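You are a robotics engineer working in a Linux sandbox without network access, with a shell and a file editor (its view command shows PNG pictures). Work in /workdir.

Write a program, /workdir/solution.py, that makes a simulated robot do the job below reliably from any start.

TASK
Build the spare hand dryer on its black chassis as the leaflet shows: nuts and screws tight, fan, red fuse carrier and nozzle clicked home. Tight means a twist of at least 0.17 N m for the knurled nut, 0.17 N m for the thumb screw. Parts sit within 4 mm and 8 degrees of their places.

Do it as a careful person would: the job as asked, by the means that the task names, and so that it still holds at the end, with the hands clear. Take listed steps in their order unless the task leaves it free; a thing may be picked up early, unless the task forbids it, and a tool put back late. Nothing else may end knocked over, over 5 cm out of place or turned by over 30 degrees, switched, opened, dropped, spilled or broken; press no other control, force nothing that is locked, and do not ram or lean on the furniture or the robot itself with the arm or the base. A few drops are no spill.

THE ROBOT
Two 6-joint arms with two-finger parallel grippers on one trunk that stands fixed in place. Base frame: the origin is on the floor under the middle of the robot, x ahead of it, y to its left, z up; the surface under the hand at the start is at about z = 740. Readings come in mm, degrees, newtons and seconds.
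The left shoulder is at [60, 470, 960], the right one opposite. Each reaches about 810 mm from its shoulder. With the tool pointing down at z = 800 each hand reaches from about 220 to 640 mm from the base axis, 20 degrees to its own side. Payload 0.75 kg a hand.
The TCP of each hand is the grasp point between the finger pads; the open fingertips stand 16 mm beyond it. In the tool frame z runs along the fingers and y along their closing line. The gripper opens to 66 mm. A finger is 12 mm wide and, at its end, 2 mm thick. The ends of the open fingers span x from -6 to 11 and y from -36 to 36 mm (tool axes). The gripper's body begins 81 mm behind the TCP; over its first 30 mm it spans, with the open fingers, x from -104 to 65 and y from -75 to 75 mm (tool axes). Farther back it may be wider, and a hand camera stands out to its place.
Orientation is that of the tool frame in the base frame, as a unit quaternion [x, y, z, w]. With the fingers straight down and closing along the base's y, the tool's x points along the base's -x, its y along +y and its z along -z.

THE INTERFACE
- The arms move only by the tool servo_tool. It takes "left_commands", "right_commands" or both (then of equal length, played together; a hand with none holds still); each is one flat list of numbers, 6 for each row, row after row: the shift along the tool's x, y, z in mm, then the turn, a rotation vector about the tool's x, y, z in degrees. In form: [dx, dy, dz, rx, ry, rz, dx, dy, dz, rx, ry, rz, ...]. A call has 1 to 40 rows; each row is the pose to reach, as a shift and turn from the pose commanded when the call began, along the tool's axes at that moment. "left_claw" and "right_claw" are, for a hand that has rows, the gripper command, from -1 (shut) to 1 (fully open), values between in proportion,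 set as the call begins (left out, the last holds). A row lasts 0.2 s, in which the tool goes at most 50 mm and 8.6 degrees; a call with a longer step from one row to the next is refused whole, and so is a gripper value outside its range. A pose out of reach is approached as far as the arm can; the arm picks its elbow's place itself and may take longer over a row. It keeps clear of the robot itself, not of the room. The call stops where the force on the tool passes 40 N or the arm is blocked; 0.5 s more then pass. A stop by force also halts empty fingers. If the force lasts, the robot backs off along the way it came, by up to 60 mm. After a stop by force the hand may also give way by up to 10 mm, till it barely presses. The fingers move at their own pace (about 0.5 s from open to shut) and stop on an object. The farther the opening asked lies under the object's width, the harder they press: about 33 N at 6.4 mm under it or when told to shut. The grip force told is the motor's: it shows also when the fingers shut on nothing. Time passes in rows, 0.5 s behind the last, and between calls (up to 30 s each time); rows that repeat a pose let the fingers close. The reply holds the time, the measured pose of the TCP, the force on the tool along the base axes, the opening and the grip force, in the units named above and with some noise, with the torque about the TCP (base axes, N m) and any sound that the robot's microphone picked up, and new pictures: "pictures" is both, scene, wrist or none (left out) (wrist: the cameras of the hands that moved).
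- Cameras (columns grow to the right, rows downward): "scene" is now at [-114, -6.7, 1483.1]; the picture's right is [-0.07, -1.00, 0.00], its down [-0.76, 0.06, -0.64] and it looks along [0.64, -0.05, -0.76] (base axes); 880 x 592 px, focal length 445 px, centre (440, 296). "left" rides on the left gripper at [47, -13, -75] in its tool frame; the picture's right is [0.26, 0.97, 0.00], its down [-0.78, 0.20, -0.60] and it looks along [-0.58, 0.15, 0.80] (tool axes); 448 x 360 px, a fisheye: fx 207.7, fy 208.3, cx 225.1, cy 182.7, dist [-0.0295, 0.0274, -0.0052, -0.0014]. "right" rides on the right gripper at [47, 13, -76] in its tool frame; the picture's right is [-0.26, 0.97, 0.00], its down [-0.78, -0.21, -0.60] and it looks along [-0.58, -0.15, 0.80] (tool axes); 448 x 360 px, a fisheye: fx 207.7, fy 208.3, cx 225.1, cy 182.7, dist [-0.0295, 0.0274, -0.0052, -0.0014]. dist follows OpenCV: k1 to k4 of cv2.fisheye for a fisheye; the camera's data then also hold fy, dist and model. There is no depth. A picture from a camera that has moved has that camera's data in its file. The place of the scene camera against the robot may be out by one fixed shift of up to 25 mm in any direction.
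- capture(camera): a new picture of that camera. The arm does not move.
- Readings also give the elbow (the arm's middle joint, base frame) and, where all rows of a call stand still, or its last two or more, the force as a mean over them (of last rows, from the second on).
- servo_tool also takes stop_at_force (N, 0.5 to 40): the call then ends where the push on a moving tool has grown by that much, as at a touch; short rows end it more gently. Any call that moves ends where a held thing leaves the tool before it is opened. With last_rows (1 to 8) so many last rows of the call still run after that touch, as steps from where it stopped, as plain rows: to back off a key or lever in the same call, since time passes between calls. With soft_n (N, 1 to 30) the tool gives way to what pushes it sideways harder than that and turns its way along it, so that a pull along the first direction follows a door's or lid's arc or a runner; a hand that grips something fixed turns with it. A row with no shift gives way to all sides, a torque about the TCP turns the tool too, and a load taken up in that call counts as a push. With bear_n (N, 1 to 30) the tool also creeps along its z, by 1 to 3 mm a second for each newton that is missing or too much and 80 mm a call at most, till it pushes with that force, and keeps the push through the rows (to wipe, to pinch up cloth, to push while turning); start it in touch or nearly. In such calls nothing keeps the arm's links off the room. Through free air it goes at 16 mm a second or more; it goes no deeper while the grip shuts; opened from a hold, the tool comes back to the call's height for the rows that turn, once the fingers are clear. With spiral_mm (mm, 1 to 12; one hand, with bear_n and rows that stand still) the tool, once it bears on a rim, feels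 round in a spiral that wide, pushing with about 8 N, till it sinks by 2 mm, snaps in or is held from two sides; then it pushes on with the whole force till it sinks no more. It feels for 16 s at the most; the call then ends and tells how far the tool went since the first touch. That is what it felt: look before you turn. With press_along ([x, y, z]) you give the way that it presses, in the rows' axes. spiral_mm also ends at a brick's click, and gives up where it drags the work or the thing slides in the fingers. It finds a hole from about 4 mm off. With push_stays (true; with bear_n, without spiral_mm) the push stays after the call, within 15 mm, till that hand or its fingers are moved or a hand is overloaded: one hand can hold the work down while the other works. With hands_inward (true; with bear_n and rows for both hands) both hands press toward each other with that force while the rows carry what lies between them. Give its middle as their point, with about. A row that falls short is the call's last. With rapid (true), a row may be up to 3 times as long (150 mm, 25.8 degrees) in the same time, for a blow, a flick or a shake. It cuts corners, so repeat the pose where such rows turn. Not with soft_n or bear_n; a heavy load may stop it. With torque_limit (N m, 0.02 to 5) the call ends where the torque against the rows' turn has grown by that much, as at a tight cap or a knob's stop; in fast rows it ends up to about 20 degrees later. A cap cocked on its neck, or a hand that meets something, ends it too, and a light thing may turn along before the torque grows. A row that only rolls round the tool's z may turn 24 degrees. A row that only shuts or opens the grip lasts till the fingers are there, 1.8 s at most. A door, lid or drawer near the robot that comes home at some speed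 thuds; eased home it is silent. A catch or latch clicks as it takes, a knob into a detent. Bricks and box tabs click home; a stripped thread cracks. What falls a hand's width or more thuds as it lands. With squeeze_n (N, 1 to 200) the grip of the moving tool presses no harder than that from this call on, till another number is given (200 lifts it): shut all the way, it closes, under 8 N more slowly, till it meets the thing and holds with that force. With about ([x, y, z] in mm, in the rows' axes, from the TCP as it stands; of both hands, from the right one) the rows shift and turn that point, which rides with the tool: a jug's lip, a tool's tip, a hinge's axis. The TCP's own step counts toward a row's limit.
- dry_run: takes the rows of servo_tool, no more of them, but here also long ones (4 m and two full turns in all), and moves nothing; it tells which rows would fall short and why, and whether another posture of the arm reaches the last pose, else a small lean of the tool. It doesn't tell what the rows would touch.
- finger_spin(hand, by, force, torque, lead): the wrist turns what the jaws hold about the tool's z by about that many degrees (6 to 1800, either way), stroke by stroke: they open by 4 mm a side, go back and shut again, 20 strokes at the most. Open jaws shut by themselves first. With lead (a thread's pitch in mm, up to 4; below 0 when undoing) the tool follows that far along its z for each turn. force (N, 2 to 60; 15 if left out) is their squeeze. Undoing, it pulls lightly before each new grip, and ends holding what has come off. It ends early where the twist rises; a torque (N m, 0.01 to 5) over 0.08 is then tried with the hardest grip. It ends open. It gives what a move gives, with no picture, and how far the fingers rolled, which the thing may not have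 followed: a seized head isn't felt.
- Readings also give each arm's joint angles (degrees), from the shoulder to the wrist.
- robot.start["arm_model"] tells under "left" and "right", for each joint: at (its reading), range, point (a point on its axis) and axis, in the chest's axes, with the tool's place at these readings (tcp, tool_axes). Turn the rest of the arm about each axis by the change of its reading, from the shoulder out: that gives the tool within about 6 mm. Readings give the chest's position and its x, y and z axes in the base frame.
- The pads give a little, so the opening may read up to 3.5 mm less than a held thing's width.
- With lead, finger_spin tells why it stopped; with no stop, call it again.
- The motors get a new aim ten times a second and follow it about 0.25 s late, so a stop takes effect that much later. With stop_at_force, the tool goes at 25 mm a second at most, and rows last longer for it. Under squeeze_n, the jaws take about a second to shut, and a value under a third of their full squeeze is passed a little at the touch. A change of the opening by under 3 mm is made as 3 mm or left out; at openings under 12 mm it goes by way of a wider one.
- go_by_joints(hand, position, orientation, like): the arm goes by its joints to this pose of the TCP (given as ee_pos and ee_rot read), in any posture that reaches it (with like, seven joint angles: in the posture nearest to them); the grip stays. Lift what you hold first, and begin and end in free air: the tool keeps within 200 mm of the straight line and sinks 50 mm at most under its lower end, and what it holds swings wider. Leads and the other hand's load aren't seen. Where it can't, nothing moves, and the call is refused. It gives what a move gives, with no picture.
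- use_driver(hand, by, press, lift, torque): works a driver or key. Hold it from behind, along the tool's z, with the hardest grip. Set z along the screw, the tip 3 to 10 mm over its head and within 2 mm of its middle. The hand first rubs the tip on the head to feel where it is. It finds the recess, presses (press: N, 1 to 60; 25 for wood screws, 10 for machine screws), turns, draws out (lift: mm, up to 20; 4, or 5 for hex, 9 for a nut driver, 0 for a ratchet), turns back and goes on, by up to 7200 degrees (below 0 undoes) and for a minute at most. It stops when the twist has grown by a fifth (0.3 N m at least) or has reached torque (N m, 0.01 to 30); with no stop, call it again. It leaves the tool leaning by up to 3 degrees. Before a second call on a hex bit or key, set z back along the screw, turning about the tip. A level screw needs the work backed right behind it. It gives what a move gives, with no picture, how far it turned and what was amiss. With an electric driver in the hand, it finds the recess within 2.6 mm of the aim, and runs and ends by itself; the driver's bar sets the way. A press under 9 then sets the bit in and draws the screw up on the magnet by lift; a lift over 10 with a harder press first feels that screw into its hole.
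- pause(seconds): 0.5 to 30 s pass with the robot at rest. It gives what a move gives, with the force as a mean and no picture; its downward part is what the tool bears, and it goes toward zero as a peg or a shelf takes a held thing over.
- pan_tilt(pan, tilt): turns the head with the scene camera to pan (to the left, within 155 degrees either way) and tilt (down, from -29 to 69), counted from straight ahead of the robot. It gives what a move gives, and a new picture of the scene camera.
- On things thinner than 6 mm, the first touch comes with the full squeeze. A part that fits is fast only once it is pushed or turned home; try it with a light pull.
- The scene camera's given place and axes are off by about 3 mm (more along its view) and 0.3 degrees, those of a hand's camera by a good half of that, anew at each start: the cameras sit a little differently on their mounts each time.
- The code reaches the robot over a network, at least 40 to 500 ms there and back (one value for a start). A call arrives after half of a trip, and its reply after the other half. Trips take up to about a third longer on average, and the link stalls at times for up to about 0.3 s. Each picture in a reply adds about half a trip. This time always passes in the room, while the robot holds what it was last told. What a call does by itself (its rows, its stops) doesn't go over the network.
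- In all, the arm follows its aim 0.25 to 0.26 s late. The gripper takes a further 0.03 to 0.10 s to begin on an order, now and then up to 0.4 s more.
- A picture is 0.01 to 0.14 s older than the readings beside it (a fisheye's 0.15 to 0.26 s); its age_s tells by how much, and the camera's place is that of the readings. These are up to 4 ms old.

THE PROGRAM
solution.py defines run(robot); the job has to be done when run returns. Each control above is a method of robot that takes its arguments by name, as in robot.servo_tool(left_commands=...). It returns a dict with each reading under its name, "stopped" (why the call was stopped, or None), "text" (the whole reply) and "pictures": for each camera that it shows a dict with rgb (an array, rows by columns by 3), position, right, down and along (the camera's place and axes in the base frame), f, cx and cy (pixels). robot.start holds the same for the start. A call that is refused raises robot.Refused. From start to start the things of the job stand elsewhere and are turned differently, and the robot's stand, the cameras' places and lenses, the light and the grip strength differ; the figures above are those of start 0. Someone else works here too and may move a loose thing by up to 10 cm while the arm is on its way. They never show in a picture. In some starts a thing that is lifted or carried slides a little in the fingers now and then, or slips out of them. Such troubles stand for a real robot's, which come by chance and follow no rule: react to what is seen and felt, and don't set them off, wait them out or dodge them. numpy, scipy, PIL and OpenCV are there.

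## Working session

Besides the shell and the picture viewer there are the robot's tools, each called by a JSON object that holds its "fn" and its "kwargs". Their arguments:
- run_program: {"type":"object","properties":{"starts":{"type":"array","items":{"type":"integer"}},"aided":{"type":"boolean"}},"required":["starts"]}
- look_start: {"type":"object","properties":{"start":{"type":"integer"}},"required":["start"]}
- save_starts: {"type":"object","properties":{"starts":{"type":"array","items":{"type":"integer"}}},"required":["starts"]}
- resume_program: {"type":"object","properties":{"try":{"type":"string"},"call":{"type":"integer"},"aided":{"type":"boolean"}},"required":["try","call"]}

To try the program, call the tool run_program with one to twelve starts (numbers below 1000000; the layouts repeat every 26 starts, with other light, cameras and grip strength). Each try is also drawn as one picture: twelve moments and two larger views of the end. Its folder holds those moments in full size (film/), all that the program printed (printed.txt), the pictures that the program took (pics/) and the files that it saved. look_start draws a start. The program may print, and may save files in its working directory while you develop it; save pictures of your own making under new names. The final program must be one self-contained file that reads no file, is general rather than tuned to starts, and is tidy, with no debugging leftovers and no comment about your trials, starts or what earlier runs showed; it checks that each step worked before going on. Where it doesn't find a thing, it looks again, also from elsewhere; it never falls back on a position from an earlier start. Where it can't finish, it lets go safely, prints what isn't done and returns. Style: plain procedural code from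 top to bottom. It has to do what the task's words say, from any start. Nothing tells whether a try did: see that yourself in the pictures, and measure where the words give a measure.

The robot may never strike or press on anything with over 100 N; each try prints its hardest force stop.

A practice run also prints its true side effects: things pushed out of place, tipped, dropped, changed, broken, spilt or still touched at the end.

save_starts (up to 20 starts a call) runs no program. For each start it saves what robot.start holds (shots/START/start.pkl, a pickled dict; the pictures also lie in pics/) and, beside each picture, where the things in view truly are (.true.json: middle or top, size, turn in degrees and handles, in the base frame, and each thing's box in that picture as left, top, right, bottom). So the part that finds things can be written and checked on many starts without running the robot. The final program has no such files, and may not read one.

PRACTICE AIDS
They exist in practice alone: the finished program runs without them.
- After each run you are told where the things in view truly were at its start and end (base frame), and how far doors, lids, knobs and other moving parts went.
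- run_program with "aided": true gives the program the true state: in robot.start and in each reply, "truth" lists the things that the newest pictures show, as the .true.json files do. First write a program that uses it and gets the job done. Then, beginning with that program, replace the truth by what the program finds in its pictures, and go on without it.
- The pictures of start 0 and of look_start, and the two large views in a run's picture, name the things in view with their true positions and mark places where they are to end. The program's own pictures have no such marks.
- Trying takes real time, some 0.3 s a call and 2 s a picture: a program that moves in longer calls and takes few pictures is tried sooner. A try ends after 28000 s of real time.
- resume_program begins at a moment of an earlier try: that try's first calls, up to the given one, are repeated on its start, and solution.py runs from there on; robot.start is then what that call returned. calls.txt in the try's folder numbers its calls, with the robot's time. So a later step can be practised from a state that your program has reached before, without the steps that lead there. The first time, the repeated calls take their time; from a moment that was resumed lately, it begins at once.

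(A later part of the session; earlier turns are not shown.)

```bash
cd /workdir; cat src/75_finding.py src/70_looking.py
```

```text
# ---------------------------------------------------------------- finding the parts

SEARCH_X, SEARCH_Y = np.arange(-236, 181, 3), np.arange(-400, 456, 3)
SURE = 0.45
RIVALS = {'motor mount': 'thumb screw', 'thumb screw': 'motor mount'}


def middle_of(kind, pose):
    return apply(pose, kind['middle'])[0]


def misfit(kind, pose, goal):
    """How far, and by how many degrees, a part is from a goal, or from any pose that looks the same."""
    between = (inv(goal @ kind['alike']) @ pose)[:, :3, :3]
    if kind['round']:
        cosine = between[:, 2, 2].max()
    else:
        cosine = (np.trace(between, axis1=1, axis2=2).max() - 1) / 2
    return norm(middle_of(kind, pose) - middle_of(kind, goal)), np.degrees(np.arccos(np.clip(cosine, -1, 1)))


def without_known(views):
    """The views with the known things blanked out, but for the holder, in which screws may stand."""
    views = [dict(view, clear=view['clear'].copy(), hues={}) for view in views]
    for view in views:
        for form, pose in things():
            if form is not HOLDER:
                blank_out(view, form, pose, 2)
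    return views


def focus(views, spot, radius, skip=None):
    """The views that show a spot, each with the things that may hide some of what lies there."""
    cloud = spot + grid(*[np.linspace(-radius, radius, 5)] * 3)
    cloud[:, 2] = np.maximum(cloud[:, 2], 1)
    hulls, shown = blockers(skip), []
    for view in views:
        eye = view['pose'][:3, 3]
        view = dict(view, blockers=[hull for hull in hulls if hidden(cloud, eye, [hull]).any()])
        share = (sample(view['clear'], project(view, cloud)) * ~hidden(cloud, eye, view['blockers'])).mean()
        if share > 0.15:
            shown.append((share * view['focal'][0] / norm(eye - spot), view))
    return [view for _, view in sorted(shown, key=lambda entry: -entry[0])]


def clues(kind, views):
    """The spots where most views show the kind's telling colour and no known thing lies, the likeliest first."""
    colour, height, radius = kind['clue']
    points = grid(SEARCH_X, SEARCH_Y, [height]).reshape(len(SEARCH_X), len(SEARCH_Y), 3)
    total, weights = np.zeros(points.shape[:2]), np.full(points.shape[:2], 0.3)
    for view in views:
        pixels, eye = project(view, points), view['pose'][:3, 3]
        weight = (view['focal'][0] / norm(points - eye, axis=2)) ** 2
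        total += weight * sample(likeness(view, colour), pixels) / COLOURS.get(colour, [1])[0]
        weights += weight * sample(view['clear'], pixels)
    likely = cv2.GaussianBlur((total - 0.3) / weights, (0, 0), radius / 5)
    ground = height_at(relief(1), points)
    free = (ground < 1) | (abs(ground - 14) < 1.2) & (kind['form'] is SCREW)
    peaks = np.nonzero(free & (likely >= cv2.dilate(likely * free - ~free, np.ones((7, 7)))))
    return points[peaks][np.argsort(-likely[peaks])]


def resting_poses(kind, spot, heights):
    """The ways a part may lie at a spot: flat, or leaning where the ground falls away. Also how much the ground varies."""
    ring = grid(*[np.linspace(-1, 1, 9)] * 2, [0]) * (min(kind['radius'], 32) + 3)
    ground = np.minimum(height_at(heights, spot + ring), DECK + 2)
    lies = kind['lies']
    if np.ptp(ground) > 3 and kind['radius'] < 60:
        downhill = np.degrees(np.arctan2(*(-(ground - ground.mean()) @ ring)[1::-1]))
        lies = products(turn('z', downhill), turn('y', [0, 17, 34]), turn('z', -downhill), lies)
    poses = shift(*spot[:2]) @ lies @ shift(*-kind['middle'])
    lowest = apply(poses, kind['form']['corners'])[..., 2].min(1)
    rises = -headroom(np.minimum(heights, DECK + 2), poses, kind['points'])
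    level = abs(lies[:, 2, :3]).max(1) > 0.99
    sunk = [(shift(z=floor - lowest) @ poses)[level & (rises + lowest > floor + 3)] for floor in (TABLE, 0) if floor >= ground.min()]
    poses = np.vstack([shift(z=rises) @ poses] + sunk)
    return poses, np.ptp(ground)


def tidy(kind, pose):
    """The pose raised if it sinks a little into the ground, and a round part's spun so that its y axis is level.
    One that looks the same either way up has its top upward or, if it has toppled off the board, away from that."""
    sunk = np.array([TABLE, 0]) - apply(pose, kind['form']['corners'])[:, 2].min()
    pose = shift(z=sunk[sunk < 3.5].max(initial=0)) @ pose
    if not kind['round']:
        return pose
    top = unit(pose[:3, 3] - np.clip(pose[:3, 3], (-180, -365, -ANY), (110, 365, ANY))) + (0, 0, 1)
    pose = max(pose @ kind['alike'], key=lambda alike: alike[:3, 2] @ top)
    return pose @ turn('z', np.degrees(np.arctan2(pose[2, 1], pose[2, 0])))


def examine(kind, spot, views, reach, skip=None):
    """The pose in which a part of this kind best suits the views around a spot, how well it does,
    and by how much better than when turned some other way."""
    views, form = focus(views, spot, reach + kind['radius'], skip)[:5], kind['form']
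    if not views:
        return -1, 0, None
    heights = relief(0, skip)
    hulls = [hull for other, pose in things(skip) if other is not HOLDER for hull in placed_hulls(other, pose)]
    poses, uneven = resting_poses(kind, spot, heights)
    spread = [5, 5, 4, 10, 10, 10] if uneven > 3 else [5, 5, 1, 1, 1, 10]

    def tried(seed):
        pose, _, matched, length = fit(form, seed, views, spread, (7, 5, 4, 3, 2, 2))
        afloat = np.clip(headroom(heights, pose[None], kind['points'])[0] / 3 - 1, 0, 1)
        buried = np.mean(np.max([depth_in(hull, apply(pose, kind['points'])) for hull in hulls], 0) > 3)
        return suits(form, pose, views)[0][0] + matched - (0.4 + afloat) * length - 4 * buried * (length + 60), length, pose

    seeds = []
    for seed in slide(form, poses, views, reach, reach / 6):
        if len(seeds) < 5 or kind['radius'] < 20 and len(seeds) < 18 and all(misfit(kind, seed, other)[1] > 22 for other in seeds):
            seeds.append(seed)
    found = [tried(seed) for seed in seeds]
    best = max(found, key=lambda entry: entry[0])[2]
    found += [tried(best @ swap) for swap in kind['swaps']]
    score, length, pose = max(found, key=lambda entry: entry[0])
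    others = [entry[0] for entry in found if misfit(kind, entry[2], pose)[1] > 20]
    return score / (length + 60), (score - max(others, default=0)) / min(length + 60, 600), tidy(kind, pose)


def work():
    """The part by which the work is seen: the chassis, till the cover hides it."""
    return [part for part in named('chassis') + named('cover') if part['home']][-1]


def overview():
    """Views of the whole table: the scene camera's, and the hands' from above."""
    views = [scene_view()]
    base, base_pose = work()['kind']['form'], work()['pose']
    seen, _, matched, length = fit(base, base_pose, views, [4, 4, 4, 0.2, 0.2, 0.2])
    if matched > 0.4 * length:
        views[0]['pose'] = base_pose @ inv(seen) @ views[0]['pose']
    for x, y in [(60, -170), (60, -330), (-140, -330), (-140, -170), (-160, -30),
                 (-150, 110), (-140, 240), (-130, 380), (50, 380), (60, 260), (60, 140)]:
        views.append(look(np.array([x, y, 10.0]), 230, steep=1.5, lift=15))
    return views


def guesses(kind, views, searched=()):
    """Poses where the views may show a part of this kind, the likeliest first."""
    views, found = without_known(views), []
    spots = [spot for spot in clues(kind, views) if all(norm(spot[:2] - other[:2]) > 12 for other in searched)]
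    for spot in spots[:8]:
        if all(norm(spot[:2] - middle_of(kind, pose)[:2]) > 12 for _, pose in found):
            quality, _, pose = examine(kind, spot, views, max(6 + kind['radius'] / 3, kind['radius'] - 70))
            if quality > 0.1:
                found.append((quality, pose))
            if quality > SURE + 0.2:
                break
    return [pose for _, pose in sorted(found, key=lambda entry: -entry[0])]


def inspect(part, spot):
    """Looks closely at a spot from several sides, till it is clear how the part lies there, or that it does not."""
    kind, views = part['kind'], []
    while len(views) < 5:
        views.append(look(spot, 110 + 1.3 * kind['radius'], views, 0.15, 12 + kind['radius'] / 8, part))
        if len(views) > 1:
            quality, margin, pose = examine(kind, spot, views, 9 + kind['radius'] / 6, part)
            print('  inspect', kind['name'], spot.round(), len(views), round(quality, 2), round(margin, 2))
            if quality > SURE and margin > 0.12 or quality < 0.15 and len(views) > 2:
                break
    if quality < SURE - 0.1:
        return False
    if kind['name'] in RIVALS and examine(KINDS[RIVALS[kind['name']]], spot, views, 9, part)[0] > quality:
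        return False
    part['pose'] = pose
    return True


def find(part, views):
    """Finds a part wherever the views hint at it; failing that, in new views."""
    part['pose'], searched = None, []
    for _ in range(3):
        for pose in guesses(part['kind'], views or overview(), searched)[:4]:
            part['pose'] = pose
            searched.append(middle_of(part['kind'], pose))
            if inspect(part, searched[-1]):
                return
            part['pose'] = None
        views = None
    raise Trouble('the %s is not to be found' % part['kind']['name'])


def take_stock():
    """Places every part roughly, so that the hands can go low, and then makes sure of each."""
    views, loose = overview(), [part for part in PARTS if not part['home']]
    STATE['scene'] = views[0]['tone']
    for part in loose:
        part['pose'] = next(iter(guesses(part['kind'], views)), None)
    for part in sorted(loose, key=lambda part: 0 if part['pose'] is None else -part['pose'][1, 3]):
        if part['pose'] is None or not inspect(part, middle_of(part['kind'], part['pose'])):
            part['pose'] = None
    for part in loose:
        if part['pose'] is None:
            find(part, views)


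def watch(doubtful=None):
    """Finds anew the part in doubt, and every loose one whose place has changed in the scene camera's picture."""
    view, spots = scene_view(), []
    change = norm(cv2.GaussianBlur(view['tone'] - STATE['scene'], (0, 0), 1), axis=2) / view['white'].mean()
    STATE['scene'] = view['tone']
    for part in PARTS:
        if part['pose'] is None:
            spots.append((part, None))
        elif not part['placed']:
            pixels = project(view, apply(part['pose'], part['kind']['points']))
            if part is doubtful or (sample(change, pixels) > 0.15).mean() > 0.2:
                print('  watch', part['kind']['name'], round((sample(change, pixels) > 0.15).mean(), 2))
                spots.append((part, middle_of(part['kind'], part['pose'])))
                part['pose'] = None
    for part, spot in spots:
        if spot is not None:
            inspect(part, spot)
    for part, _ in spots:
        if part['pose'] is None:
            find(part, [view])

# ---------------------------------------------------------------- taking pictures, and tuning the arms by them

# Standard deviations: of the tuning before any picture, and of what it leaves open in each picture.
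TUNING_SPREAD = np.r_[[2.5] * 6, 25, 25, 10, 0.2, 0.2, 0.5, [0.4] * 3, [0.2] * 3]
JITTER = np.array([0.5, 0.5, 0.5, 0.12, 0.12, 0.12])


def hand_camera(arm, q, tuning):
    return tool_pose(arm, q, tuning) @ arm['mount'] @ twist(tuning[12:])


def camera_slopes(arm, q, tuning):
    """The hand camera's nudge for a unit of each tuning value."""
    pose = hand_camera(arm, q, tuning)
    return np.array([gap(pose, hand_camera(arm, q, tuning + step)) for step in 0.01 * np.eye(18)]).T * 100


def lever(point):
    """Turns a nudge about the point into the same motion about the world's origin."""
    return np.block([[np.eye(3), np.radians(np.cross(np.eye(3), point))], [np.zeros((3, 3)), np.eye(3)]])


def retune(arm):
    """Finds the tuning that best explains where the chassis was seen from."""
    for _ in range(3):
        normal, pull = np.diag(TUNING_SPREAD ** -2.0), -arm['tuning'] / TUNING_SPREAD ** 2
        for q, seen, weight in arm['sightings']:
            slopes, miss = camera_slopes(arm, q, arm['tuning']), gap(hand_camera(arm, q, arm['tuning']), seen)
            normal, pull = normal + slopes.T @ weight @ slopes, pull + slopes.T @ weight @ miss
        arm['tuning'] = arm['tuning'] + np.linalg.solve(normal, pull)
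    arm['doubt'] = inv(normal)


def snap(arm):
    """A view from a hand's camera, placed by the arm's joints."""
    picture = stay(arm, 2, pictures='wrist')['pictures'][arm['name']]
    q = joints(arm)
    view = make_view(picture, hand_camera(arm, q, arm['tuning']))
    view.update(hand=arm['name'], q=q, tool=tool_pose(arm, q))
    if arm['held'] is not None:
        arm['held']['pose'] = view['tool'] @ arm['hold']
    blank_out(view, dict(solids=fingers(reading(arm, 'opening'))), view['tool'])
    balance(view, blockers())
    return view


def spread_seen(view, pose, looseness=2.0):
    """The covariance of the nudge by which a thing at this pose may seem off in a hand's view."""
    arm = ARMS[view['hand']]
    slopes, carry = camera_slopes(arm, view['q'], arm['tuning']), lever(view['pose'][:3, 3] - pose[:3, 3])
    return carry @ (slopes @ arm['doubt'] @ slopes.T + np.diag((looseness * JITTER) ** 2)) @ carry.T


def learn_from(arm, view):
    """Mends the arm's tuning by where the view shows the chassis, if it shows enough of it."""
    spread, guess = spread_seen(view, EYE, 1), EYE
    reach = min(3 * np.sqrt(spread.diagonal()[:2].max()), 60)
    if reach > 8:
        turns = products(shift(z=np.array([-15, 0, 15])), turn('z', [-6, -3, 0, 3, 6]))
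        guess = slide(CHASSIS, turns, [view], reach, max(2, reach / 15))[0]
    radii = (8, 6, 5, 4, 3, 3, 2, 2) if reach > 8 else (5, 4, 3, 2, 2)
    seen, information, matched, length = fit(CHASSIS, guess, [view], spread, radii, EYE)
    if matched > max(150, 0.35 * length):
        camera = inv(seen) @ view['pose']
        carry = lever(camera[:3, 3])
        covariance = inv(carry.T @ information @ carry + 1e-6 * np.eye(6)) + np.diag(JITTER ** 2)
        arm['sightings'].append((view['q'], camera, inv(covariance)))
        retune(arm)


def viewpoints(arm, target, distances, lift=12, room=25):
    """Joints from which the camera sees the target, lift degrees above the picture's middle,
    and the directions from the target to the camera."""
    around = np.arange(0, 360, 24)
    eyes = products(shift(*target), turn('z', around), turn('y', [8, 22, 36, 50]), turn('z', around),
                    shift(z=np.array(distances)), turn('x', 180))
    poses = eyes @ inv(arm['mount'] @ turn('x', lift))
    q = solve(arm, poses)
    good = np.nonzero((leeway(q) > 3) & (poses[:, 2, 2] < -0.4))[0]
    good = good[headroom(hazards(room), poses[good], hand_points(WIDEST)[::2]) > room]
    return q[good], eyes[good, :3, 3]


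def look(target, distance, others=(), steep=0.6, lift=12, skip=None):
    """A view of the target by the hand that has one most easily, from above and from another
    side than the other views."""
    best, hulls = None, blockers(skip)
    for arm in ARMS.values():
        q, eyes = viewpoints(arm, target, distance * np.array([1, 1.25, 1.6, 2.3]), lift, 18)
        costs = (steep * angle_between(eyes - target, (0, 0, 1)) + 60 * norm(eyes - target, axis=1) / distance
                 + 0.06 * abs(q - joints(arm)).sum(1))
        for side in [(0, 0, 3), (9, 9, 3), (-9, -9, 3), (9, -9, 3), (-9, 9, 3)]:
            costs += 20 * hidden(eyes, target + side, hulls)
        for view in others:
            costs += 1.5 * np.maximum(45 - angle_between(eyes - target, view['pose'][:3, 3] - target), 0)
        if len(q) and (best is None or costs.min() < best[0]):
            best = costs.min(), arm, q[costs.argmin()]
    if best is None:
        raise Trouble('no hand can see the place')
    _, arm, q = best
    use(arm)
    travel(arm, q)
    return snap(arm)


def find_mount(arm):
    """Mends the camera's place on the hand by the look of the open fingertips."""
    picture = stay(arm, pictures='wrist')['pictures'][arm['name']]
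    view, opening = make_view(picture, arm['mount']), reading(arm, 'opening')
    view['clear'][:] = 0
    for tip in project(view, np.array([(5, opening / 2, 12), (5, -opening / 2, 12)])):
        cv2.circle(view['clear'], tuple(tip.astype(int)), 42, 1, -1)
    form = shape(*[solid(corners, 'black', 2) for corners in fingers(opening, [FINGER_TIP])])
    guess = slide(form, [EYE], [view], 6, 1)[0]
    pose, _, matched, length = fit(form, guess, [view], [2, 2, 2, 0.05, 0.05, 0.05], (5, 4, 3, 2, 2, 2), EYE)
    if matched > 0.5 * length:
        arm['mount'] = inv(pose) @ arm['mount']
    return matched > 0.5 * length


def calibrate(arm):
    """Looks at the chassis from postures as unlike as can be, till the arm's errors are known."""
    use(arm)
    retune(arm)
    for _ in range(4):
        if find_mount(arm):
            break
        travel(arm, joints(arm) + (-6 * arm['side'], 0, 0, 0, 0, 25))
    options, eyes = viewpoints(arm, (-10, 0, DECK), [250, 310], lift=28, room=20)
    if len(options) < 12:
        raise Trouble('the chassis is out of the %s hand\'s sight' % arm['name'])
    novelty = 100 - angle_between(eyes, (0, 0, 1)) - 0.2 * abs(options[:, 3:] - joints(arm)[3:]).sum(1)
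    for count in range(12):
        q = options[novelty.argmax()]
        distance = norm((options - q) * (2, 1.5, 1, 0.7, 1, 0.35), axis=1)
        novelty = np.minimum(novelty, distance) if count else distance
        travel(arm, q)
        learn_from(arm, snap(arm))
        if len(arm['sightings']) >= 7:
            return
    raise Trouble('the %s hand\'s camera does not make out the chassis' % arm['name'])


def scene_view():
    use(None)
    picture = call('capture', camera='scene')['pictures']['scene']
    view = make_view(picture, inv(STATE['origin']) @ camera_pose(picture))
    balance(view, blockers())
    return view


def find_chassis():
    """Sets the world's origin where the scene camera sees the chassis."""
    for pan, tilt in [(-4, 48), (12, 52), (-20, 44)]:
        call('pan_tilt', pan=pan, tilt=tilt)
        view = scene_view()
        view['white'] = np.percentile(view['rgb'], 90, axis=(0, 1))
        guesses = [shift(x, y) for x, y in grid([-120, 0, 120], [-240, -120, 0, 120, 240])]
        for guess in slide(CHASSIS, guesses, [view], 60, 4)[:3]:
            pose, _, matched, length = fit(CHASSIS, guess, [view], [20, 20, 5, 0.3, 0.3, 1])
            if matched > 0.4 * length:
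                STATE['origin'] = STATE['origin'] @ shift(*pose[:3, 3])
                return
    raise Trouble('the chassis is not to be seen')


def wake(robot):
    STATE.update(robot=robot, reading=robot.start, origin=shift(520, 0, 749))
    PARTS[:] = [dict(kind=kind, pose=None, placed=False, home=False, flaws=kind['flaws'].copy(), turns=0, twists=[])
                for kind in KINDS.values() for _ in range(kind['count'])]
    named('chassis')[0].update(pose=EYE, placed=True, home=True)
    for name in ('left', 'right'):
        ARMS[name] = make_arm(name, robot.start)
    for arm in ARMS.values():
        glide(arm, [(parking_joints(arm)[None], 40)])
```

```bash
cd /workdir; cat src/50_arms.py src/55_kinds.py src/60_room.py
```

```text
# ---------------------------------------------------------------- the arms

# Joints here: waist, shoulder and elbow (both positive downward), forearm roll, wrist bend, tool roll.
UPPER_ARM, FOREARM, HAND_LENGTH = 305.9, 300.0, 199.7
JOINT_ZERO = np.array([0, 78.77, 11.22, 0, 0, 0])
JOINT_LOW = np.array([-120, -150, 16, -160, 9, -170])
JOINT_HIGH = np.array([120, -10, 160, 160, 120, 170])
# About how far a joint rests beyond its command, and how far either way of that its friction can hold it.
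SAG = np.array([0, 1.0, 0.8, 0, 0, 0])
SAG_RANGE = np.array([0.6, 1.4, 1.1, 0.6, 0.6, 0.8])
PLAY = np.array([0.3, 0.82, 0.2, 0.1, 0.1, 0.2])
EASE = 0.56   # the most that the shoulder's lead may swing downward in a row of a slow move, lest the hand plunge
STIFFNESS = np.array([48, 275, 240, 30, 180, 15])   # N m a radian
# The robot's own body, from a shoulder: the front and the top of its platform, and the radius of the arm's base.
PLATFORM_FRONT, PLATFORM_TOP, BASE_RADIUS = 115, -125, 105
HAND_OUTLINE = np.vstack([surface_points(corners, 60)[::2] for corners in HAND_BODY + fingers(66, [FINGER_TIP])])
WIDEST = 66.0
PAD = np.array([4.0, 0.0, 12.0])

STATE = dict(robot=None, reading=None, origin=EYE, scene=None, clicked=False)
ARMS = {}
PARTS = []


class Trouble(Exception):
    """A step did not go as it should."""


def call(control, **arguments):
    try:
        reply = getattr(STATE['robot'], control)(**arguments)
    except STATE['robot'].Refused as refusal:
        raise Trouble('the robot refused: %s' % refusal)
    if 'left_ee_pos' in reply:
        STATE['reading'] = reply
    if any(sound in str(reply.get('heard')) for sound in ('snap', 'click')):
        STATE['clicked'] = True
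    return reply


def reading(arm, name):
    return np.array(STATE['reading'][arm['name'] + '_' + name], float)


def from_shoulder(q):
    q0, q1, q2, q3, q4, q5 = np.moveaxis(q, -1, 0)
    return (turn('z', q0) @ turn('y', q1) @ shift(UPPER_ARM) @ turn('y', q2) @ shift(FOREARM)
            @ turn('x', q3) @ turn('y', q4) @ turn('x', q5) @ shift(HAND_LENGTH) @ turn('y', 90))


def forward(arm, q):
    """The tool's pose in the base frame as the robot itself reckons it."""
    return shift(*arm['shoulder']) @ from_shoulder(q)


def shoulder_and_elbow(out, up):
    bend = np.arccos(np.clip((out ** 2 + up ** 2 - UPPER_ARM ** 2 - FOREARM ** 2) / (2 * UPPER_ARM * FOREARM), -1, 1))
    rise = np.arctan2(up, out) + np.arctan2(FOREARM * np.sin(bend), UPPER_ARM + FOREARM * np.cos(bend))
    return np.degrees(-rise), np.degrees(bend)


def backward(arm, poses):
    x, y, z = np.moveaxis(poses[..., :3, 3] - HAND_LENGTH * poses[..., :3, 2] - arm['shoulder'], -1, 0)
    waist = np.degrees(np.arctan2(y, x))
    shoulder, elbow = shoulder_and_elbow(np.hypot(x, y), z)
    wrist = turn('y', -shoulder - elbow) @ turn('z', -waist) @ poses @ turn('y', -90)
    return np.stack([waist, shoulder, elbow, np.degrees(np.arctan2(wrist[..., 1, 0], -wrist[..., 2, 0])),
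                     np.degrees(np.arccos(np.clip(wrist[..., 0, 0], -1, 1))),
                     np.degrees(np.arctan2(wrist[..., 0, 1], wrist[..., 0, 2]))], -1)


def jacobian(arm, q):
    """The tool's nudge for a degree of each joint."""
    pose = forward(arm, q)
    return np.array([gap(pose, moved) for moved in forward(arm, q + 0.01 * np.eye(6))]).T * 100


def joints(arm):
    """The measured joints, with the finer reading of the tool's place worked in."""
    q = (reading(arm, 'joint angles')[[0, 1, 3, 4, 5, 6]] - JOINT_ZERO) * arm['signs']
    return q + np.linalg.pinv(jacobian(arm, q)[:3]) @ (reading(arm, 'ee_pos') - forward(arm, q)[:3, 3])


def footing(arm, tuning):
    return shift(*-STATE['origin'][:3, 3]) @ shift(*arm['shoulder']) @ twist(tuning[6:12]) @ shift(*-arm['shoulder'])


def tool_pose(arm, q=None, tuning=None):
    """Where the tool truly is in the world. The tuning holds the errors of the joints' zeros,
    of the arm's footing and of the camera's mount."""
    tuning = arm['tuning'] if tuning is None else tuning
    return footing(arm, tuning) @ forward(arm, (joints(arm) if q is None else q) + tuning[:6])


def solve(arm, poses):
    return backward(arm, inv(footing(arm, arm['tuning'])) @ poses) - arm['tuning'][:6]


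def lean_for(arm, point):
    """How far each joint's command must lead for a point of the tool to press straight down with a newton."""
    heights = apply(tool_pose(arm, joints(arm) + np.r_[np.zeros((1, 6)), 0.01 * np.eye(6)]), point)[:, 0, 2]
    return np.degrees(np.degrees(heights[0] - heights[1:]) / 10 / STIFFNESS)


def body_room(q):
    """By how much the hand clears the robot's own body."""
    x, y, z = np.moveaxis(apply(from_shoulder(q), HAND_OUTLINE), -1, 0)
    return np.minimum(np.maximum(x - PLATFORM_FRONT, z - PLATFORM_TOP), np.hypot(x, y) - BASE_RADIUS).min(-1)


def leeway(q):
    """About how many degrees the joints are from the end of a range or from the robot's body; negative out of reach."""
    return np.minimum(np.minimum(q - JOINT_LOW, JOINT_HIGH - q).min(-1), body_room(q) / 3 - 5)


def make_arm(name, start):
    side = 1 if name == 'left' else -1
    arm = dict(name=name, side=side, signs=np.array([-side, 1, 1, -side, 1, -side]), held=None, sightings=[], exact=False, stops=0,
               shoulder=np.array(start['chest position']).round() + (60, 470 * side, 0), tuning=np.zeros(18),
               sag=SAG)
    arm['mount'] = inv(forward(arm, joints(arm))) @ camera_pose(start['pictures'][name])
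    arm['command'] = joints(arm) - arm['sag']
    return arm


def send(arm, commands, opening=None, **options):
    """Plays joint commands, one a row, and keeps track of the last command."""
    if opening is not None:
        options[arm['name'] + '_claw'] = float(np.clip(2 * opening / WIDEST - 1, -1, 1))
    for first in range(0, len(commands), 40):
        batch = np.array(commands[first:first + 40])
        rows = untwist(inv(forward(arm, arm['command'])) @ forward(arm, batch))
        reply = call('servo_tool', **{arm['name'] + '_commands': rows.ravel().tolist()}, **options)
        if reply['stopped'] or any('out of reach' in key for key in reply):
            arm.update(command=joints(arm) - arm['sag'], exact=False, stops=arm['stops'] + 1)
            raise Trouble('the %s arm was %s' % (arm['name'], reply['stopped'] or 'short of its goal'))
        arm['command'] = batch[-1]
    return reply


def stay(arm, rows=1, opening=None, **options):
    return send(arm, [arm['command']] * rows, opening, **options)


def paced(arm, path, pace):
    """Cuts a joint path into rows of at most pace mm or degrees, with a soft start and end."""
    steps = np.linspace(0, len(path) - 1, 8 * len(path))
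    path = np.column_stack([np.interp(steps, np.arange(len(path)), column) for column in np.transpose(path)])
    poses = forward(arm, path)
    moves = untwist(inv(poses[:-1]) @ poses[1:])
    efforts = [norm(moves[:, :3], axis=1) / pace, norm(moves[:, 3:], axis=1) / min(pace, 7.5), abs(np.diff(path, axis=0)).max(1) / 12]
    effort = np.r_[0, np.cumsum(np.max(efforts, 0) + 1e-9)]
    count = int(effort[-1] + 3)
    speeds = np.minimum(np.minimum(np.arange(1, count + 1) / 2, np.arange(count, 0, -1) / 3), 1)
    marks = np.cumsum(speeds) / speeds.sum() * effort[-1]
    return np.column_stack([np.interp(marks, effort, column) for column in path.T])


def glide(arm, legs, free=True, wait=0, **options):
    """Takes the joints along paths, each at its pace, after waiting so many rows. Each joint sags and sticks,
    so its command leads it by its play; in free air the sag is learnt anew from where the joint comes to rest."""
    start = joints(arm)
    lead = np.clip(arm['command'] + arm['sag'] - start, -PLAY, PLAY)
    commands, last = [arm['command']] * (1 + wait), start
    for path, pace in legs:
        if len(legs) > 1 and abs(path - last).max() < 0.05:
            continue
        for q in paced(arm, np.vstack([last, path]), pace):
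            change = np.clip(lead + (q - last) * 20, -PLAY, PLAY) - lead
            lead = lead + change
            commands += in_rows(arm, commands[-1], q + lead - arm['sag'], change[1] / EASE * (pace < 30))
            last = q
        commands.append(commands[-1])
    send(arm, commands[1:] or commands, **options)
    if free:
        end = joints(arm)
        driven = (abs(lead) > 0.99 * PLAY) & (abs(end - start) > 0.06)
        trust = np.clip(abs(end - start).max() / 8, 0.5, 1)
        sag = arm['sag'] + driven * trust * (end + lead - arm['command'] - arm['sag'])
        arm['sag'] = np.clip(sag, SAG - SAG_RANGE, SAG + SAG_RANGE)


def in_rows(arm, command, following, least):
    """A step from one command to the next, in as many rows as it takes, and in more than the least."""
    step = untwist(inv(forward(arm, command)) @ forward(arm, following))
    return list(np.linspace(command, following, int(max(norm(step[:3]) / 48, norm(step[3:]) / 8.4, least)) + 2)[1:])


def straight(arm, goal):
    """The joint path that takes the tool to the goal along a line."""
    start = tool_pose(arm)
    whole = gap(start, goal)
    count = int(norm(whole[:3]) / 8 + norm(whole[3:]) / 4) + 1
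    return solve(arm, np.array([nudge(start, whole * (k + 1) / count) for k in range(count)]))


def move(arm, goal, pace=25.0, **options):
    path = straight(arm, goal)
    if leeway(path).min() < -4.5:
        raise Trouble('the arm does not reach')
    glide(arm, [(path, pace)], **options)


def settle(arm, goal, within):
    """Brings the pads to where they are in the goal pose."""
    for _ in range(4):
        if norm(gap(tool_pose(arm) @ shift(*PAD), goal @ shift(*PAD)) * (1, 1, 0.7, 0.6, 0.6, 0.6)) < within:
            break
        move(arm, goal)


# ---------------------------------------------------------------- the kinds of parts

ROUND, HALVES = turn('z', np.arange(0, 360, 15)), turn('z', [0, 180])
UPRIGHT, FLAT, ON_END, UPSIDE_DOWN = EYE, turn('x', 90), turn('y', 90), turn('x', 180)
ACROSS = {'y': EYE, 'x': turn('z', 90), 'z': turn('x', 90), 'any': ROUND[:12]}


def distinct(poses, alike):
    """The poses without those that look like an earlier one."""
    kept = [poses[0]]
    for pose in poses:
        if abs((np.array(kept)[:, None] @ alike - pose)[..., :3, :3]).max((2, 3)).min() > 0.08:
            kept.append(pose)
    return np.array(kept)


def make_kind(name, form, alike, rests, clue, holds, count=1, others=()):
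    """alike: the moves that leave the part looking the same.
    rests: the ways it can be set down. others: further ways in which it may be found.
    clue: a colour that gives it away, at what height, and the radius of that patch.
    holds, the best first: where the pads take it, across which of its axes, and its width there."""
    low, high = form['corners'].min(0), form['corners'].max(0)
    radius = norm(form['corners'] - (low + high) / 2, axis=1).max()
    headings = turn('z', np.arange(0, 360, 15 if radius < 60 else 7.5))
    stands, lies = [distinct(products(headings, ways), alike) for ways in (rests, [*rests, *others])]
    swaps = products(shift(*(low + high) / 2), turn('y', [0, 90, 180, 270]), HALVES, shift(*-(low + high) / 2))
    swaps = [swap for swap in swaps if norm(apply(swap, form['corners']).min(0) - low) < 4 and abs(lies[:, 2, 2] - swap[2, 2]).min() < 0.1]
    grips, widths, flaws = [], [], []
    for rank, (point, axis, width) in enumerate(holds):
        tools = products(shift(*point), ACROSS[axis], turn('y', np.arange(0, 360, 5)), HALVES, shift(*-PAD))
        hand = hand_points(width + 5)
        clear = np.array([max(depth_in(hull, apply(tool, hand)).max() for hull in form['hulls']) < -1.5 for tool in tools])
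        grips += list(tools[clear])
        widths += [width] * clear.sum()
        flaws += [4 * rank] * clear.sum()
    return dict(name=name, form=form, alike=alike, spins=alike[alike[:, 2, 2] > 0], round=len(alike) >= len(ROUND),
                middle=(low + high) / 2, radius=radius, stands=stands, lies=lies, swaps=distinct(swaps, alike)[1:], clue=clue,
                points=np.vstack([surface_points(corners, 3 + radius / 8) for corners in form['solids']]),
                grips=np.array(grips), widths=np.array(widths), flaws=np.array([flaws, flaws], float), count=count)


def either_way_up(height):
    return products(ROUND, [EYE, shift(z=height) @ UPSIDE_DOWN])


BOX_RESTS = [UPRIGHT, FLAT, ON_END, UPSIDE_DOWN]
KINDS = {kind['name']: kind for kind in [
    make_kind('chassis', CHASSIS, EYE[None], [UPRIGHT], ('black', DECK, 60), []),
    make_kind('cover', COVER, EYE[None], [UPRIGHT], ('white', 92, 60), [((-36, 0, 98.5), 'x', 45)]),
    make_kind('fuse carrier', FUSE, HALVES, BOX_RESTS, ('red', 10, 8),
              [((0, 0, 21), 'y', 14), ((0, 0, 19), 'x', 28), ((0, 0, 14), 'z', 28)]),
    make_kind('capacitor', CAPACITOR, ROUND, [UPRIGHT, ON_END, UPSIDE_DOWN], ('purple', 15, 8),
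              [((0, 0, 40), 'y', 24), ((0, 0, 26), 'y', 24)]),
    make_kind('air filter', FILTER, HALVES, BOX_RESTS, ('blue', 30, 12),
              [((0, 0, 42), 'y', 16), ((0, 0, 28), 'x', 58), ((0, 0, 28), 'z', 56), ((0, 0, 44), 'x', 58)]),
    make_kind('sensor board', SENSOR, HALVES, [UPRIGHT, turn('x', 94)], ('green', 20, 12),
              [((0, 0, 43), 'y', 9), ((0, 0, 22), 'x', 56), ((0, 0, 44), 'x', 56)]),
    make_kind('fan wheel', FAN, ROUND, [UPRIGHT, ON_END, UPSIDE_DOWN], ('orange', 12, 20), [((0, 0, 6), 'y', 56), ((0, 0, 10), 'y', 56)]),
    make_kind('screw holder', HOLDER, HALVES, [UPRIGHT], ('wood', 14, 13), []),
    make_kind('heater cassette', HEATER, HALVES, BOX_RESTS, ('tan', 30, 14),
              [((0, 0, 42), 'y', 20), ((0, 0, 28), 'z', 56)]),
    make_kind('motor', MOTOR, EYE[None], [UPRIGHT], ('brass', 33, 4), [((0, 0, 18), 'any', 44)], others=turn('x', [90, -90])),
    make_kind('knurled nut', NUT, either_way_up(14), [UPRIGHT, ON_END], ('brass', 8, 9),
              [((0, 0, 7.5), 'y', 23), ((0, 0, 7), 'z', 14)], count=2),
    make_kind('nozzle', NOZZLE, HALVES, [UPRIGHT], ('busy', 25, 20), [((0, 0, 13), 'any', 54)]),
    make_kind('thumb screw', SCREW, ROUND, [turn('y', 47), ON_END, UPSIDE_DOWN], ('dark', 13, 9),
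              [((0, 0, 16.5), 'y', 24)], count=2, others=[UPRIGHT]),
    make_kind('motor mount', MOUNT, either_way_up(12), [UPRIGHT, ON_END], ('dark', 5, 8),
              [((0, 0, 6.5), 'y', 20), ((0, 0, 6), 'z', 12)], count=2)]}

# ---------------------------------------------------------------- keeping clear of things

MAP_CORNER = np.array([-450, -800])
MAP_SIZE = np.array([850, 1600])
TABLE = -9.0


def named(name):
    return [part for part in PARTS if part['kind']['name'] == name]


def things(skip=None):
    """The shape and the pose of all that stands on the board."""
    return [(part['kind']['form'], part['pose']) for part in PARTS if part is not skip and part['pose'] is not None]


def blockers(skip=None):
    return [hull for form, pose in things(skip) for hull in placed_hulls(form, pose)]


def relief(margin, skip=None):
    """The height of everything over the table, a mm a cell; all but the board is widened by a margin."""
    heights = np.full(MAP_SIZE[::-1], TABLE, np.float32)
    bodies = [apply(pose, corners) for form, pose in things(skip) + [(BOARD, EYE), (BACKDROP, EYE)]
              for corners in form['solids']]
    for corners in sorted(bodies, key=lambda corners: corners[:, 2].max()):
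        top = float(corners[:, 2].max())
        outline = cv2.convexHull((corners[:, :2] - MAP_CORNER).round().astype(np.int32))
        cv2.fillConvexPoly(heights, outline, top)
        cv2.polylines(heights, [outline], True, top, max(1, int(2 * margin) * (top > 1)))
    return heights


def hazards(margin, skip=None, floor=TABLE):
    """The relief, filled up to a floor, or to the height of the tallest part that lies nobody knows where."""
    lost = [2 * min(part['kind']['radius'], 62) for part in PARTS if part['pose'] is None and part is not skip]
    return np.maximum(relief(margin, skip), np.float32(max(lost + [floor])))


def height_at(heights, points):
    cells = np.clip(points[..., :2] + (0.5 - MAP_CORNER).astype(np.float32), 0, MAP_SIZE - 1).astype(np.int32)
    return heights[cells[..., 1], cells[..., 0]]


def headroom(heights, poses, points):
    """For each pose, by how much the nearest of the points stays above the relief."""
    rooms = []
    for batch in np.array_split(poses.astype(np.float32), len(poses) // 300 + 1):
        placed = apply(batch, points.astype(np.float32))
        rooms.append((placed[..., 2] - height_at(heights, placed)).min(1, initial=1e3))
    return np.concatenate(rooms)


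def load_points(arm):
    """Points over the hand and over what it holds."""
    points = hand_points(reading(arm, 'opening'))
    if arm['held'] is None:
        return points
    return np.vstack([points, apply(arm['hold'], arm['held']['kind']['points'])])


def raised(arm, q, height):
    """The joints with the tool so much higher; where it cannot stay as it is, with the wrist higher and drawn in."""
    higher = backward(arm, shift(z=height) @ forward(arm, q))
    if leeway(higher) > min(leeway(q), 0) - 1 and abs(higher - q)[3:].max() < 60:
        return higher
    bends = np.radians([q[1], q[1] + q[2]])
    out, up = np.cos(bends) @ (UPPER_ARM, FOREARM), height - np.sin(bends) @ (UPPER_ARM, FOREARM)
    return np.r_[q[0], shoulder_and_elbow(min(out, np.sqrt(594 ** 2 - up ** 2)), up), q[3:]]


def column(arm, q, heights, points):
    """The joint path straight up from q till the points are clear of the relief."""
    pose = tool_pose(arm, q)
    rise = max(0, 18 - headroom(heights, pose[None], points)[0])
    path = solve(arm, shift(z=np.linspace(0, rise, int(rise / 8) + 2)) @ pose)
    ends = (abs(np.diff(path, axis=0)).max(1) > 25) | (leeway(path[1:]) < min(leeway(q) - 0.5, -3))
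    path = path[:np.r_[ends, True].argmax() + 1]
    missing = rise + pose[2, 3] - tool_pose(arm, path[-1])[2, 3]
    return path if missing < 5 else np.vstack([path, raised(arm, path[-1], missing)])


def travel(arm, goal, **options):
    """Goes to the goal joints: straight up out of what is near, over the lowest arch that clears
    everything, the more the farther from its ends, and straight down."""
    heights, points = hazards(12, arm['held'], 25), load_points(arm)
    up, down = column(arm, joints(arm), heights, points), column(arm, goal, heights, points)[::-1]
    best = np.inf, None
    for rise, drop in sorted(grid(*[[0, 30, 70, 120, 190, 270]] * 2), key=sum):
        corners = [up[-1], raised(arm, up[-1], rise), raised(arm, down[0], drop), down[0]]
        path = np.vstack([np.linspace(a, b, int(abs(a - b).max() / 1.5) + 2) for a, b in zip(corners, corners[1:])])
        poses = tool_pose(arm, path)
        rooms = np.minimum(headroom(heights, poses, points), body_room(path))
        covered = np.r_[0, np.cumsum(norm(np.diff(poses[:, :3, 3], axis=0), axis=1))]
        wanted = np.minimum(np.minimum(rooms[0] + covered / 6, rooms[-1] + (covered[-1] - covered) / 6), 36) - 4
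        lack = np.square(np.maximum(wanted - rooms, 0)).sum()
        if lack < best[0] - 20:
            best = lack, path
        if lack < 20:
            break
    glide(arm, [(up, 15), (best[1], 40 if arm['held'] is None else 30)], **options)
    if abs(down[0] - down[-1]).max() > 0.2:
        glide(arm, [(down, 12)])


def parking_joints(arm):
    return np.array([8 * arm['side'], -97, 100, 0, 87, 0])


def park(arm):
    """Takes the arm aside. There it is given a known command, if a stop has left that in doubt."""
    if abs(joints(arm) - parking_joints(arm)).max() > 5:
        travel(arm, parking_joints(arm))
    if not arm['exact']:
        pose = forward(arm, parking_joints(arm))
        call('go_by_joints', hand=arm['name'], position=pose[:3, 3].tolist(),
             orientation=Rotation.from_matrix(pose[:3, :3]).as_quat().tolist())
        arm.update(command=parking_joints(arm), sag=SAG, exact=True)


def use(arm):
    """Parks the other arm, to give this one (or the scene camera) the whole table."""
    for other in ARMS.values():
        if other is not arm:
            park(other)
```

View /workdir/pics/m.png

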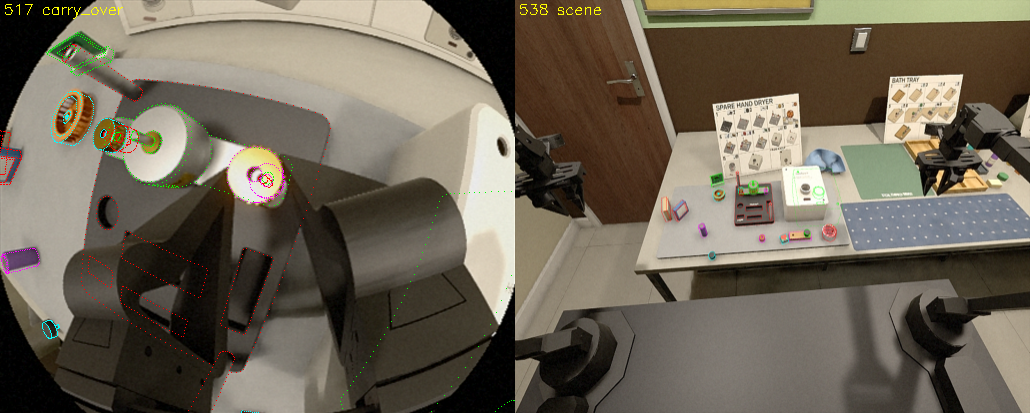

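```bash
cd /workdir; ls runs | tail -14; cat src/80_planning.py; d=$(ls -d runs/049*279*); grep -n "land\|Trouble\|Done\|watch\|inspect cover\|aside\|plan" $d/debug.txt | sed -n 1,110p | cut -c1-170
```

```text
047_start259
048_start237
049_start260
049_start262
049_start264
049_start267
049_start269
049_start270
049_start272
049_start273
049_start275
049_start278
049_start279
049_start285


# ---------------------------------------------------------------- choosing how to take a part

NEVER = 1e4
TRANSFER = 100
OPEN_BY = 14
TOUCH = -0.5


def opening_for(width):
    return min(width + OPEN_BY, WIDEST)


def tool_costs(arm, tools, opening, maps, slant=3, rise=30):
    """What it costs the arm to be at each tool pose, in tilt, in stretch and in lack of room. The maps are
    reliefs with a narrow and with a wide margin; slant is how far the closing line may be from level,
    and rise how far the tool must be able to go straight up."""
    tilt = angle_between(tools[:, :3, 2], (0, 0, -1))
    costs = np.full(len(tools), NEVER)
    good = np.nonzero((tilt < 68) & (abs(tools[:, 2, 1]) < np.sin(np.radians(slant))))[0]
    good = good[headroom(maps[0], tools[good], hand_points(opening)[::15]) > TOUCH]
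    q = solve(arm, tools[good])
    room = np.minimum(leeway(q), leeway(solve(arm, shift(z=rise) @ tools[good])) + 2)
    good, room, elbow = good[room > 1], room[room > 1], q[room > 1, 2]
    tight, wide = [headroom(heights, tools[good], hand_points(opening)) for heights in maps]
    costs[good] = (0.3 * tilt[good] + 0.8 * np.maximum(tilt[good] - 45, 0) + 60 * abs(tools[good, 2, 1])
                   + 3 * np.maximum(12 - room, 0) + 3 * np.maximum(32 - elbow, 0)
                   + 8 * np.maximum(2.5 - tight, 0) + 25 * (wide < 0) + NEVER * (tight < TOUCH))
    return costs


def grasps(arm, kind, pose, maps, slant=3, seated=False):
    """For each grip on a part at this pose: the cost of the arm's best way to hold it so, and the
    look-alike of the pose that goes with it. In its seat a screw needs room to be turned a little."""
    alikes = pose @ kind['spins']
    tools = alikes[:, None] @ kind['grips']
    costs, rise = np.empty(tools.shape[:2]), 100 if seated and kind['form'] is COVER else 30
    for width in set(kind['widths']):
        chosen = tools[:, kind['widths'] == width]
        found = tool_costs(arm, chosen.reshape(-1, 4, 4), opening_for(width), maps, slant, rise)
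        costs[:, kind['widths'] == width] = found.reshape(chosen.shape[:2])
    if seated:
        tilt = angle_between(tools[..., :3, 2], (0, 0, -1))
        costs += 0.3 * tilt + 5 * np.maximum(tilt - 32, 0)
    if seated and kind['form'] is SCREW:
        costs = np.maximum(costs, np.roll(costs, 1, axis=0))
    return costs.min(0), alikes[costs.argmin(0)]


def free_spots(part, shunned, count=7):
    """Places on the board, well apart, with room to set the part down: those far from the shunned
    points, or if there are none, those that both arms reach."""
    room = cv2.distanceTransform((abs(relief(0, part)) < 1).astype(np.uint8), cv2.DIST_L2, 5)
    spots = grid(np.arange(-190, 121, 10), np.arange(-370, 371, 10), [0])
    spare = height_at(room, spots) - np.clip(36, 0.65 * part['kind']['radius'], part['kind']['radius'])
    if shunned:
        worth = np.min([norm(spots - point, axis=1) for point in shunned], 0).clip(0, 260) - 0.3 * norm(spots - part['pose'][:3, 3], axis=1)
    else:
        worth = -np.max([norm((spots + STATE['origin'][:3, 3] - arm['shoulder'])[:, :2], axis=1) for arm in ARMS.values()], 0)
    worth, chosen = np.where(spare > 3, worth + 2 * np.minimum(spare, 30), -NEVER), []
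    while len(chosen) < count and worth.max() > -NEVER:
        chosen.append(spots[worth.argmax()])
        worth[norm(spots - chosen[-1], axis=1) < 20 + 12 * len(chosen)] = -NEVER
    return np.reshape(chosen, (-1, 3))


def stages(part, shunned=()):
    """The poses in which the part can be set down, and a cost for how easily it tips or rolls there."""
    kind = part['kind']
    lies = kind['stands'] @ shift(*-kind['middle'])
    corners = apply(lies, kind['form']['corners'])
    lowest = corners[..., 2].min(1)
    feet = np.where(corners[..., 2:] < lowest[:, None, None] + 1, corners[..., :2] @ ROUND[:, :2, 0].T, -1)
    risks = np.minimum(-8 * lowest / np.maximum(feet.max(1).min(1), 0.1), 60)
    spots = free_spots(part, shunned)
    poses = products(shift(*spots.T), shift(z=-lowest) @ lies)
    clear, roomy = [abs(height_at(relief(margin, part), apply(poses, kind['points']))).max(1) < 1 for margin in (6, 16)]
    risks = np.tile(risks, len(spots)) + 20 * ~roomy
    for point in shunned:
        risks += np.maximum(200 - norm(apply(poses, kind['points']) - point, axis=2).min(1), 0)
    return poses[clear], risks[clear]


def ways(part, poses, **options):
    """For each pose and for each arm's every grip: the cost of holding the part so, and the look-alike of the pose."""
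    maps = relief(3, part), relief(9, part)
    found = [grasps(arm, part['kind'], pose, maps, **options) for pose in poses for arm in ARMS.values()]
    costs, alikes = [np.array([entry[k] for entry in found]) for k in (0, 1)]
    size = len(poses), part['flaws'].size
    return costs.reshape(size) + part['flaws'].ravel(), alikes.reshape(*size, 4, 4)


def plan(part, seat=None, shunned=()):
    """The first transfer of the cheapest way to the seat, which may lead over stages where the part is set
    down and taken anew; without a seat, away from the shunned points. Returns the whole cost, the arm, the grip,
    the look-alike of the part's pose to take it at, the pose to bring it to, and whether that is the seat."""
    starts, start_poses = ways(part, part['pose'][None], slant=36)
    ends, end_poses = ways(part, [] if seat is None else [seat], seated=True)
    onward = ends
    if seat is None or (starts + ends).min() > 0.8 * TRANSFER and max(starts.min(), ends.min()) < NEVER:
        poses, risks = stages(part, shunned)
        stops, stop_poses = ways(part, poses)
        end_poses = np.vstack([end_poses, stop_poses])
        for _ in range(3):
            remaining = risks + (0 if seat is None else TRANSFER + (stops + onward.min(0)).min(1))
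            onward = np.vstack([ends, stops + remaining[:, None]])
    if not len(onward):
        return (NEVER,) + (None,) * 5
    end, way = np.unravel_index((starts + onward).argmin(), onward.shape)
    side, grip = np.unravel_index(way, part['flaws'].shape)
    return starts[0, way] + onward[end, way], list(ARMS.values())[side], grip, start_poses[0, way], end_poses[end, way], end < len(ends)
17: 144   inspect cover [  -7. -228.   54.] 2 1.02 1.4
20: 150   plan 48 left True 30.0
26: 164    land [-0.52  0.41 -5.77 -0.14 -0.4   0.02] 3.6
32: 173 Done: motor mount.
34: 175   aside cover 82
40: 194   plan 112 right True 35.0
46: 210    land [-0.65 -0.22 -3.42  0.05 -0.3   0.27] 3.3
52: 219 Done: motor mount.
53: 221   watch cover 0.65
54: 225   inspect cover [ -10. -271.   54.] 2 0.96 1.69
55: 225   plan 216 left False 20.0
61: 242   plan 110 left True 40.0
67: 256    land [-0.89  0.39 -5.16 -0.01 -0.01 -0.03] 1.0
73: 266 Done: motor.
74: 268   plan 34 left True 30.0
80: 282    land [-0.66  0.65 -4.08 -0.16 -0.07  0.17] 4.2
182: 453 Done: knurled nut.
183: 455   plan 203 left False 0.0
189: 474   plan 98 right True 35.0
195: 498    land [ 0.47  3.83 17.68  0.95 -1.18  0.  ] 28.1
196: 499    land [ 0.4   4.34 17.41  1.02 -1.04  0.18] 25.6
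197: 500    land [ 0.63  3.94 17.86  1.13 -1.22  0.15] 25.4
198: 501    land [ 0.89  2.32 18.4   1.13 -1.4   0.11] 25.1
201: 509    land [ 0.4   4.67 17.59  0.59 -1.    0.17] 27.2
202: 510    land [ 0.9   4.95 18.93  1.07 -1.3   0.27] 30.8
203: 511    land [ 1.36  1.9  18.23  0.76 -1.14 -0.07] 27.7
204: 512    land [ 1.21  2.43 19.54  1.3  -1.39  0.16] 27.8
205: 513    land [ 1.26  2.45 20.31  1.4  -1.68  0.23] 25.9
206: 514    land [ 1.5   2.1  20.75  1.49 -1.8   0.07] 25.3
210: 522 Trouble: the right arm was stopped in row 11 (right hand): the force on the tool passed its limit at 40 N (the readings are from after the stop); the commanded p
215: 538   watch cover 0.69
216: 538   watch knurled nut 1.0
217: 542   inspect cover [ -10. -271.   54.] 2 1.03 1.45
220: 546   aside cover 118
226: 561   plan 115 right True 35.0
232: 577    land [-0.99 -0.34 -3.71  0.1  -0.14  0.  ] 4.3
365: 803 Done: knurled nut.
366: 805   watch cover 0.64
367: 809   inspect cover [  30. -280.   54.] 2 0.76 1.69
368: 809   plan 69 left True 35.0
374: 825    land [-0.18 -0.97 -1.08 -0.46 -0.3  -0.23] 5.4
375: 826    land [ 0.14 -0.86 -1.02 -0.48 -0.69 -0.07] 5.3
376: 827    land [ 1.2   0.01  0.23 -0.28 -0.56 -0.07] 6.8
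377: 828    land [-0.49 -1.19 -2.27 -0.27 -0.6   0.02] 4.0
389: 849 Done: fan wheel.
390: 851   plan 130 left True 30.0
396: 870    land [-1.14  0.72 -7.54  0.01 -0.29 -0.53] 3.8
402: 878 Done: air filter.
403: 880   plan 48 left True 30.0
409: 898    land [-0.25  0.34 -6.32 -0.05 -0.1   0.  ] 3.1
415: 907 Done: heater cassette.
416: 909   plan 203 right False 0.0
422: 928   plan 84 left True 35.0
428: 941    land [ 0.    0.25 -2.52 -0.2  -0.19  0.24] 7.7
438: 953 Done: fuse carrier.
439: 956   plan 18 left True 20.0
445: 970    land [ 1.1  -0.51 -2.44 -0.11 -0.34  0.03] 4.1
451: 979 Done: capacitor.
452: 981   plan 157 left True 45.0
458: 996    land [-0.37  0.43 -4.78  0.28 -0.   -0.33] 4.7
464:1005 Done: sensor board.
465:1007   plan 108 right True 40.0
470:1024    land [ 0.12  0.03 -5.28  0.01 -0.19  0.3 ] 1.2
474:1033 Done: cover.
475:1035   plan 78 left True 40.0
481:1051    land [-0.83 -0.39 -2.15  0.27 -0.17 -0.16] 5.9
590:1256 Done: thumb screw.
591:1258   plan 8 right True 9.0
597:1273    land [-0.1  -0.88 -6.22  0.27  0.2  -0.13] 5.9
688:1435 Done: thumb screw.
689:1437   plan 40 right True 30.0
695:1452    land [ 0.18 -0.44 -3.06  0.28 -0.36  0.3 ] 4.3
708:1475 Done: nozzle.
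```

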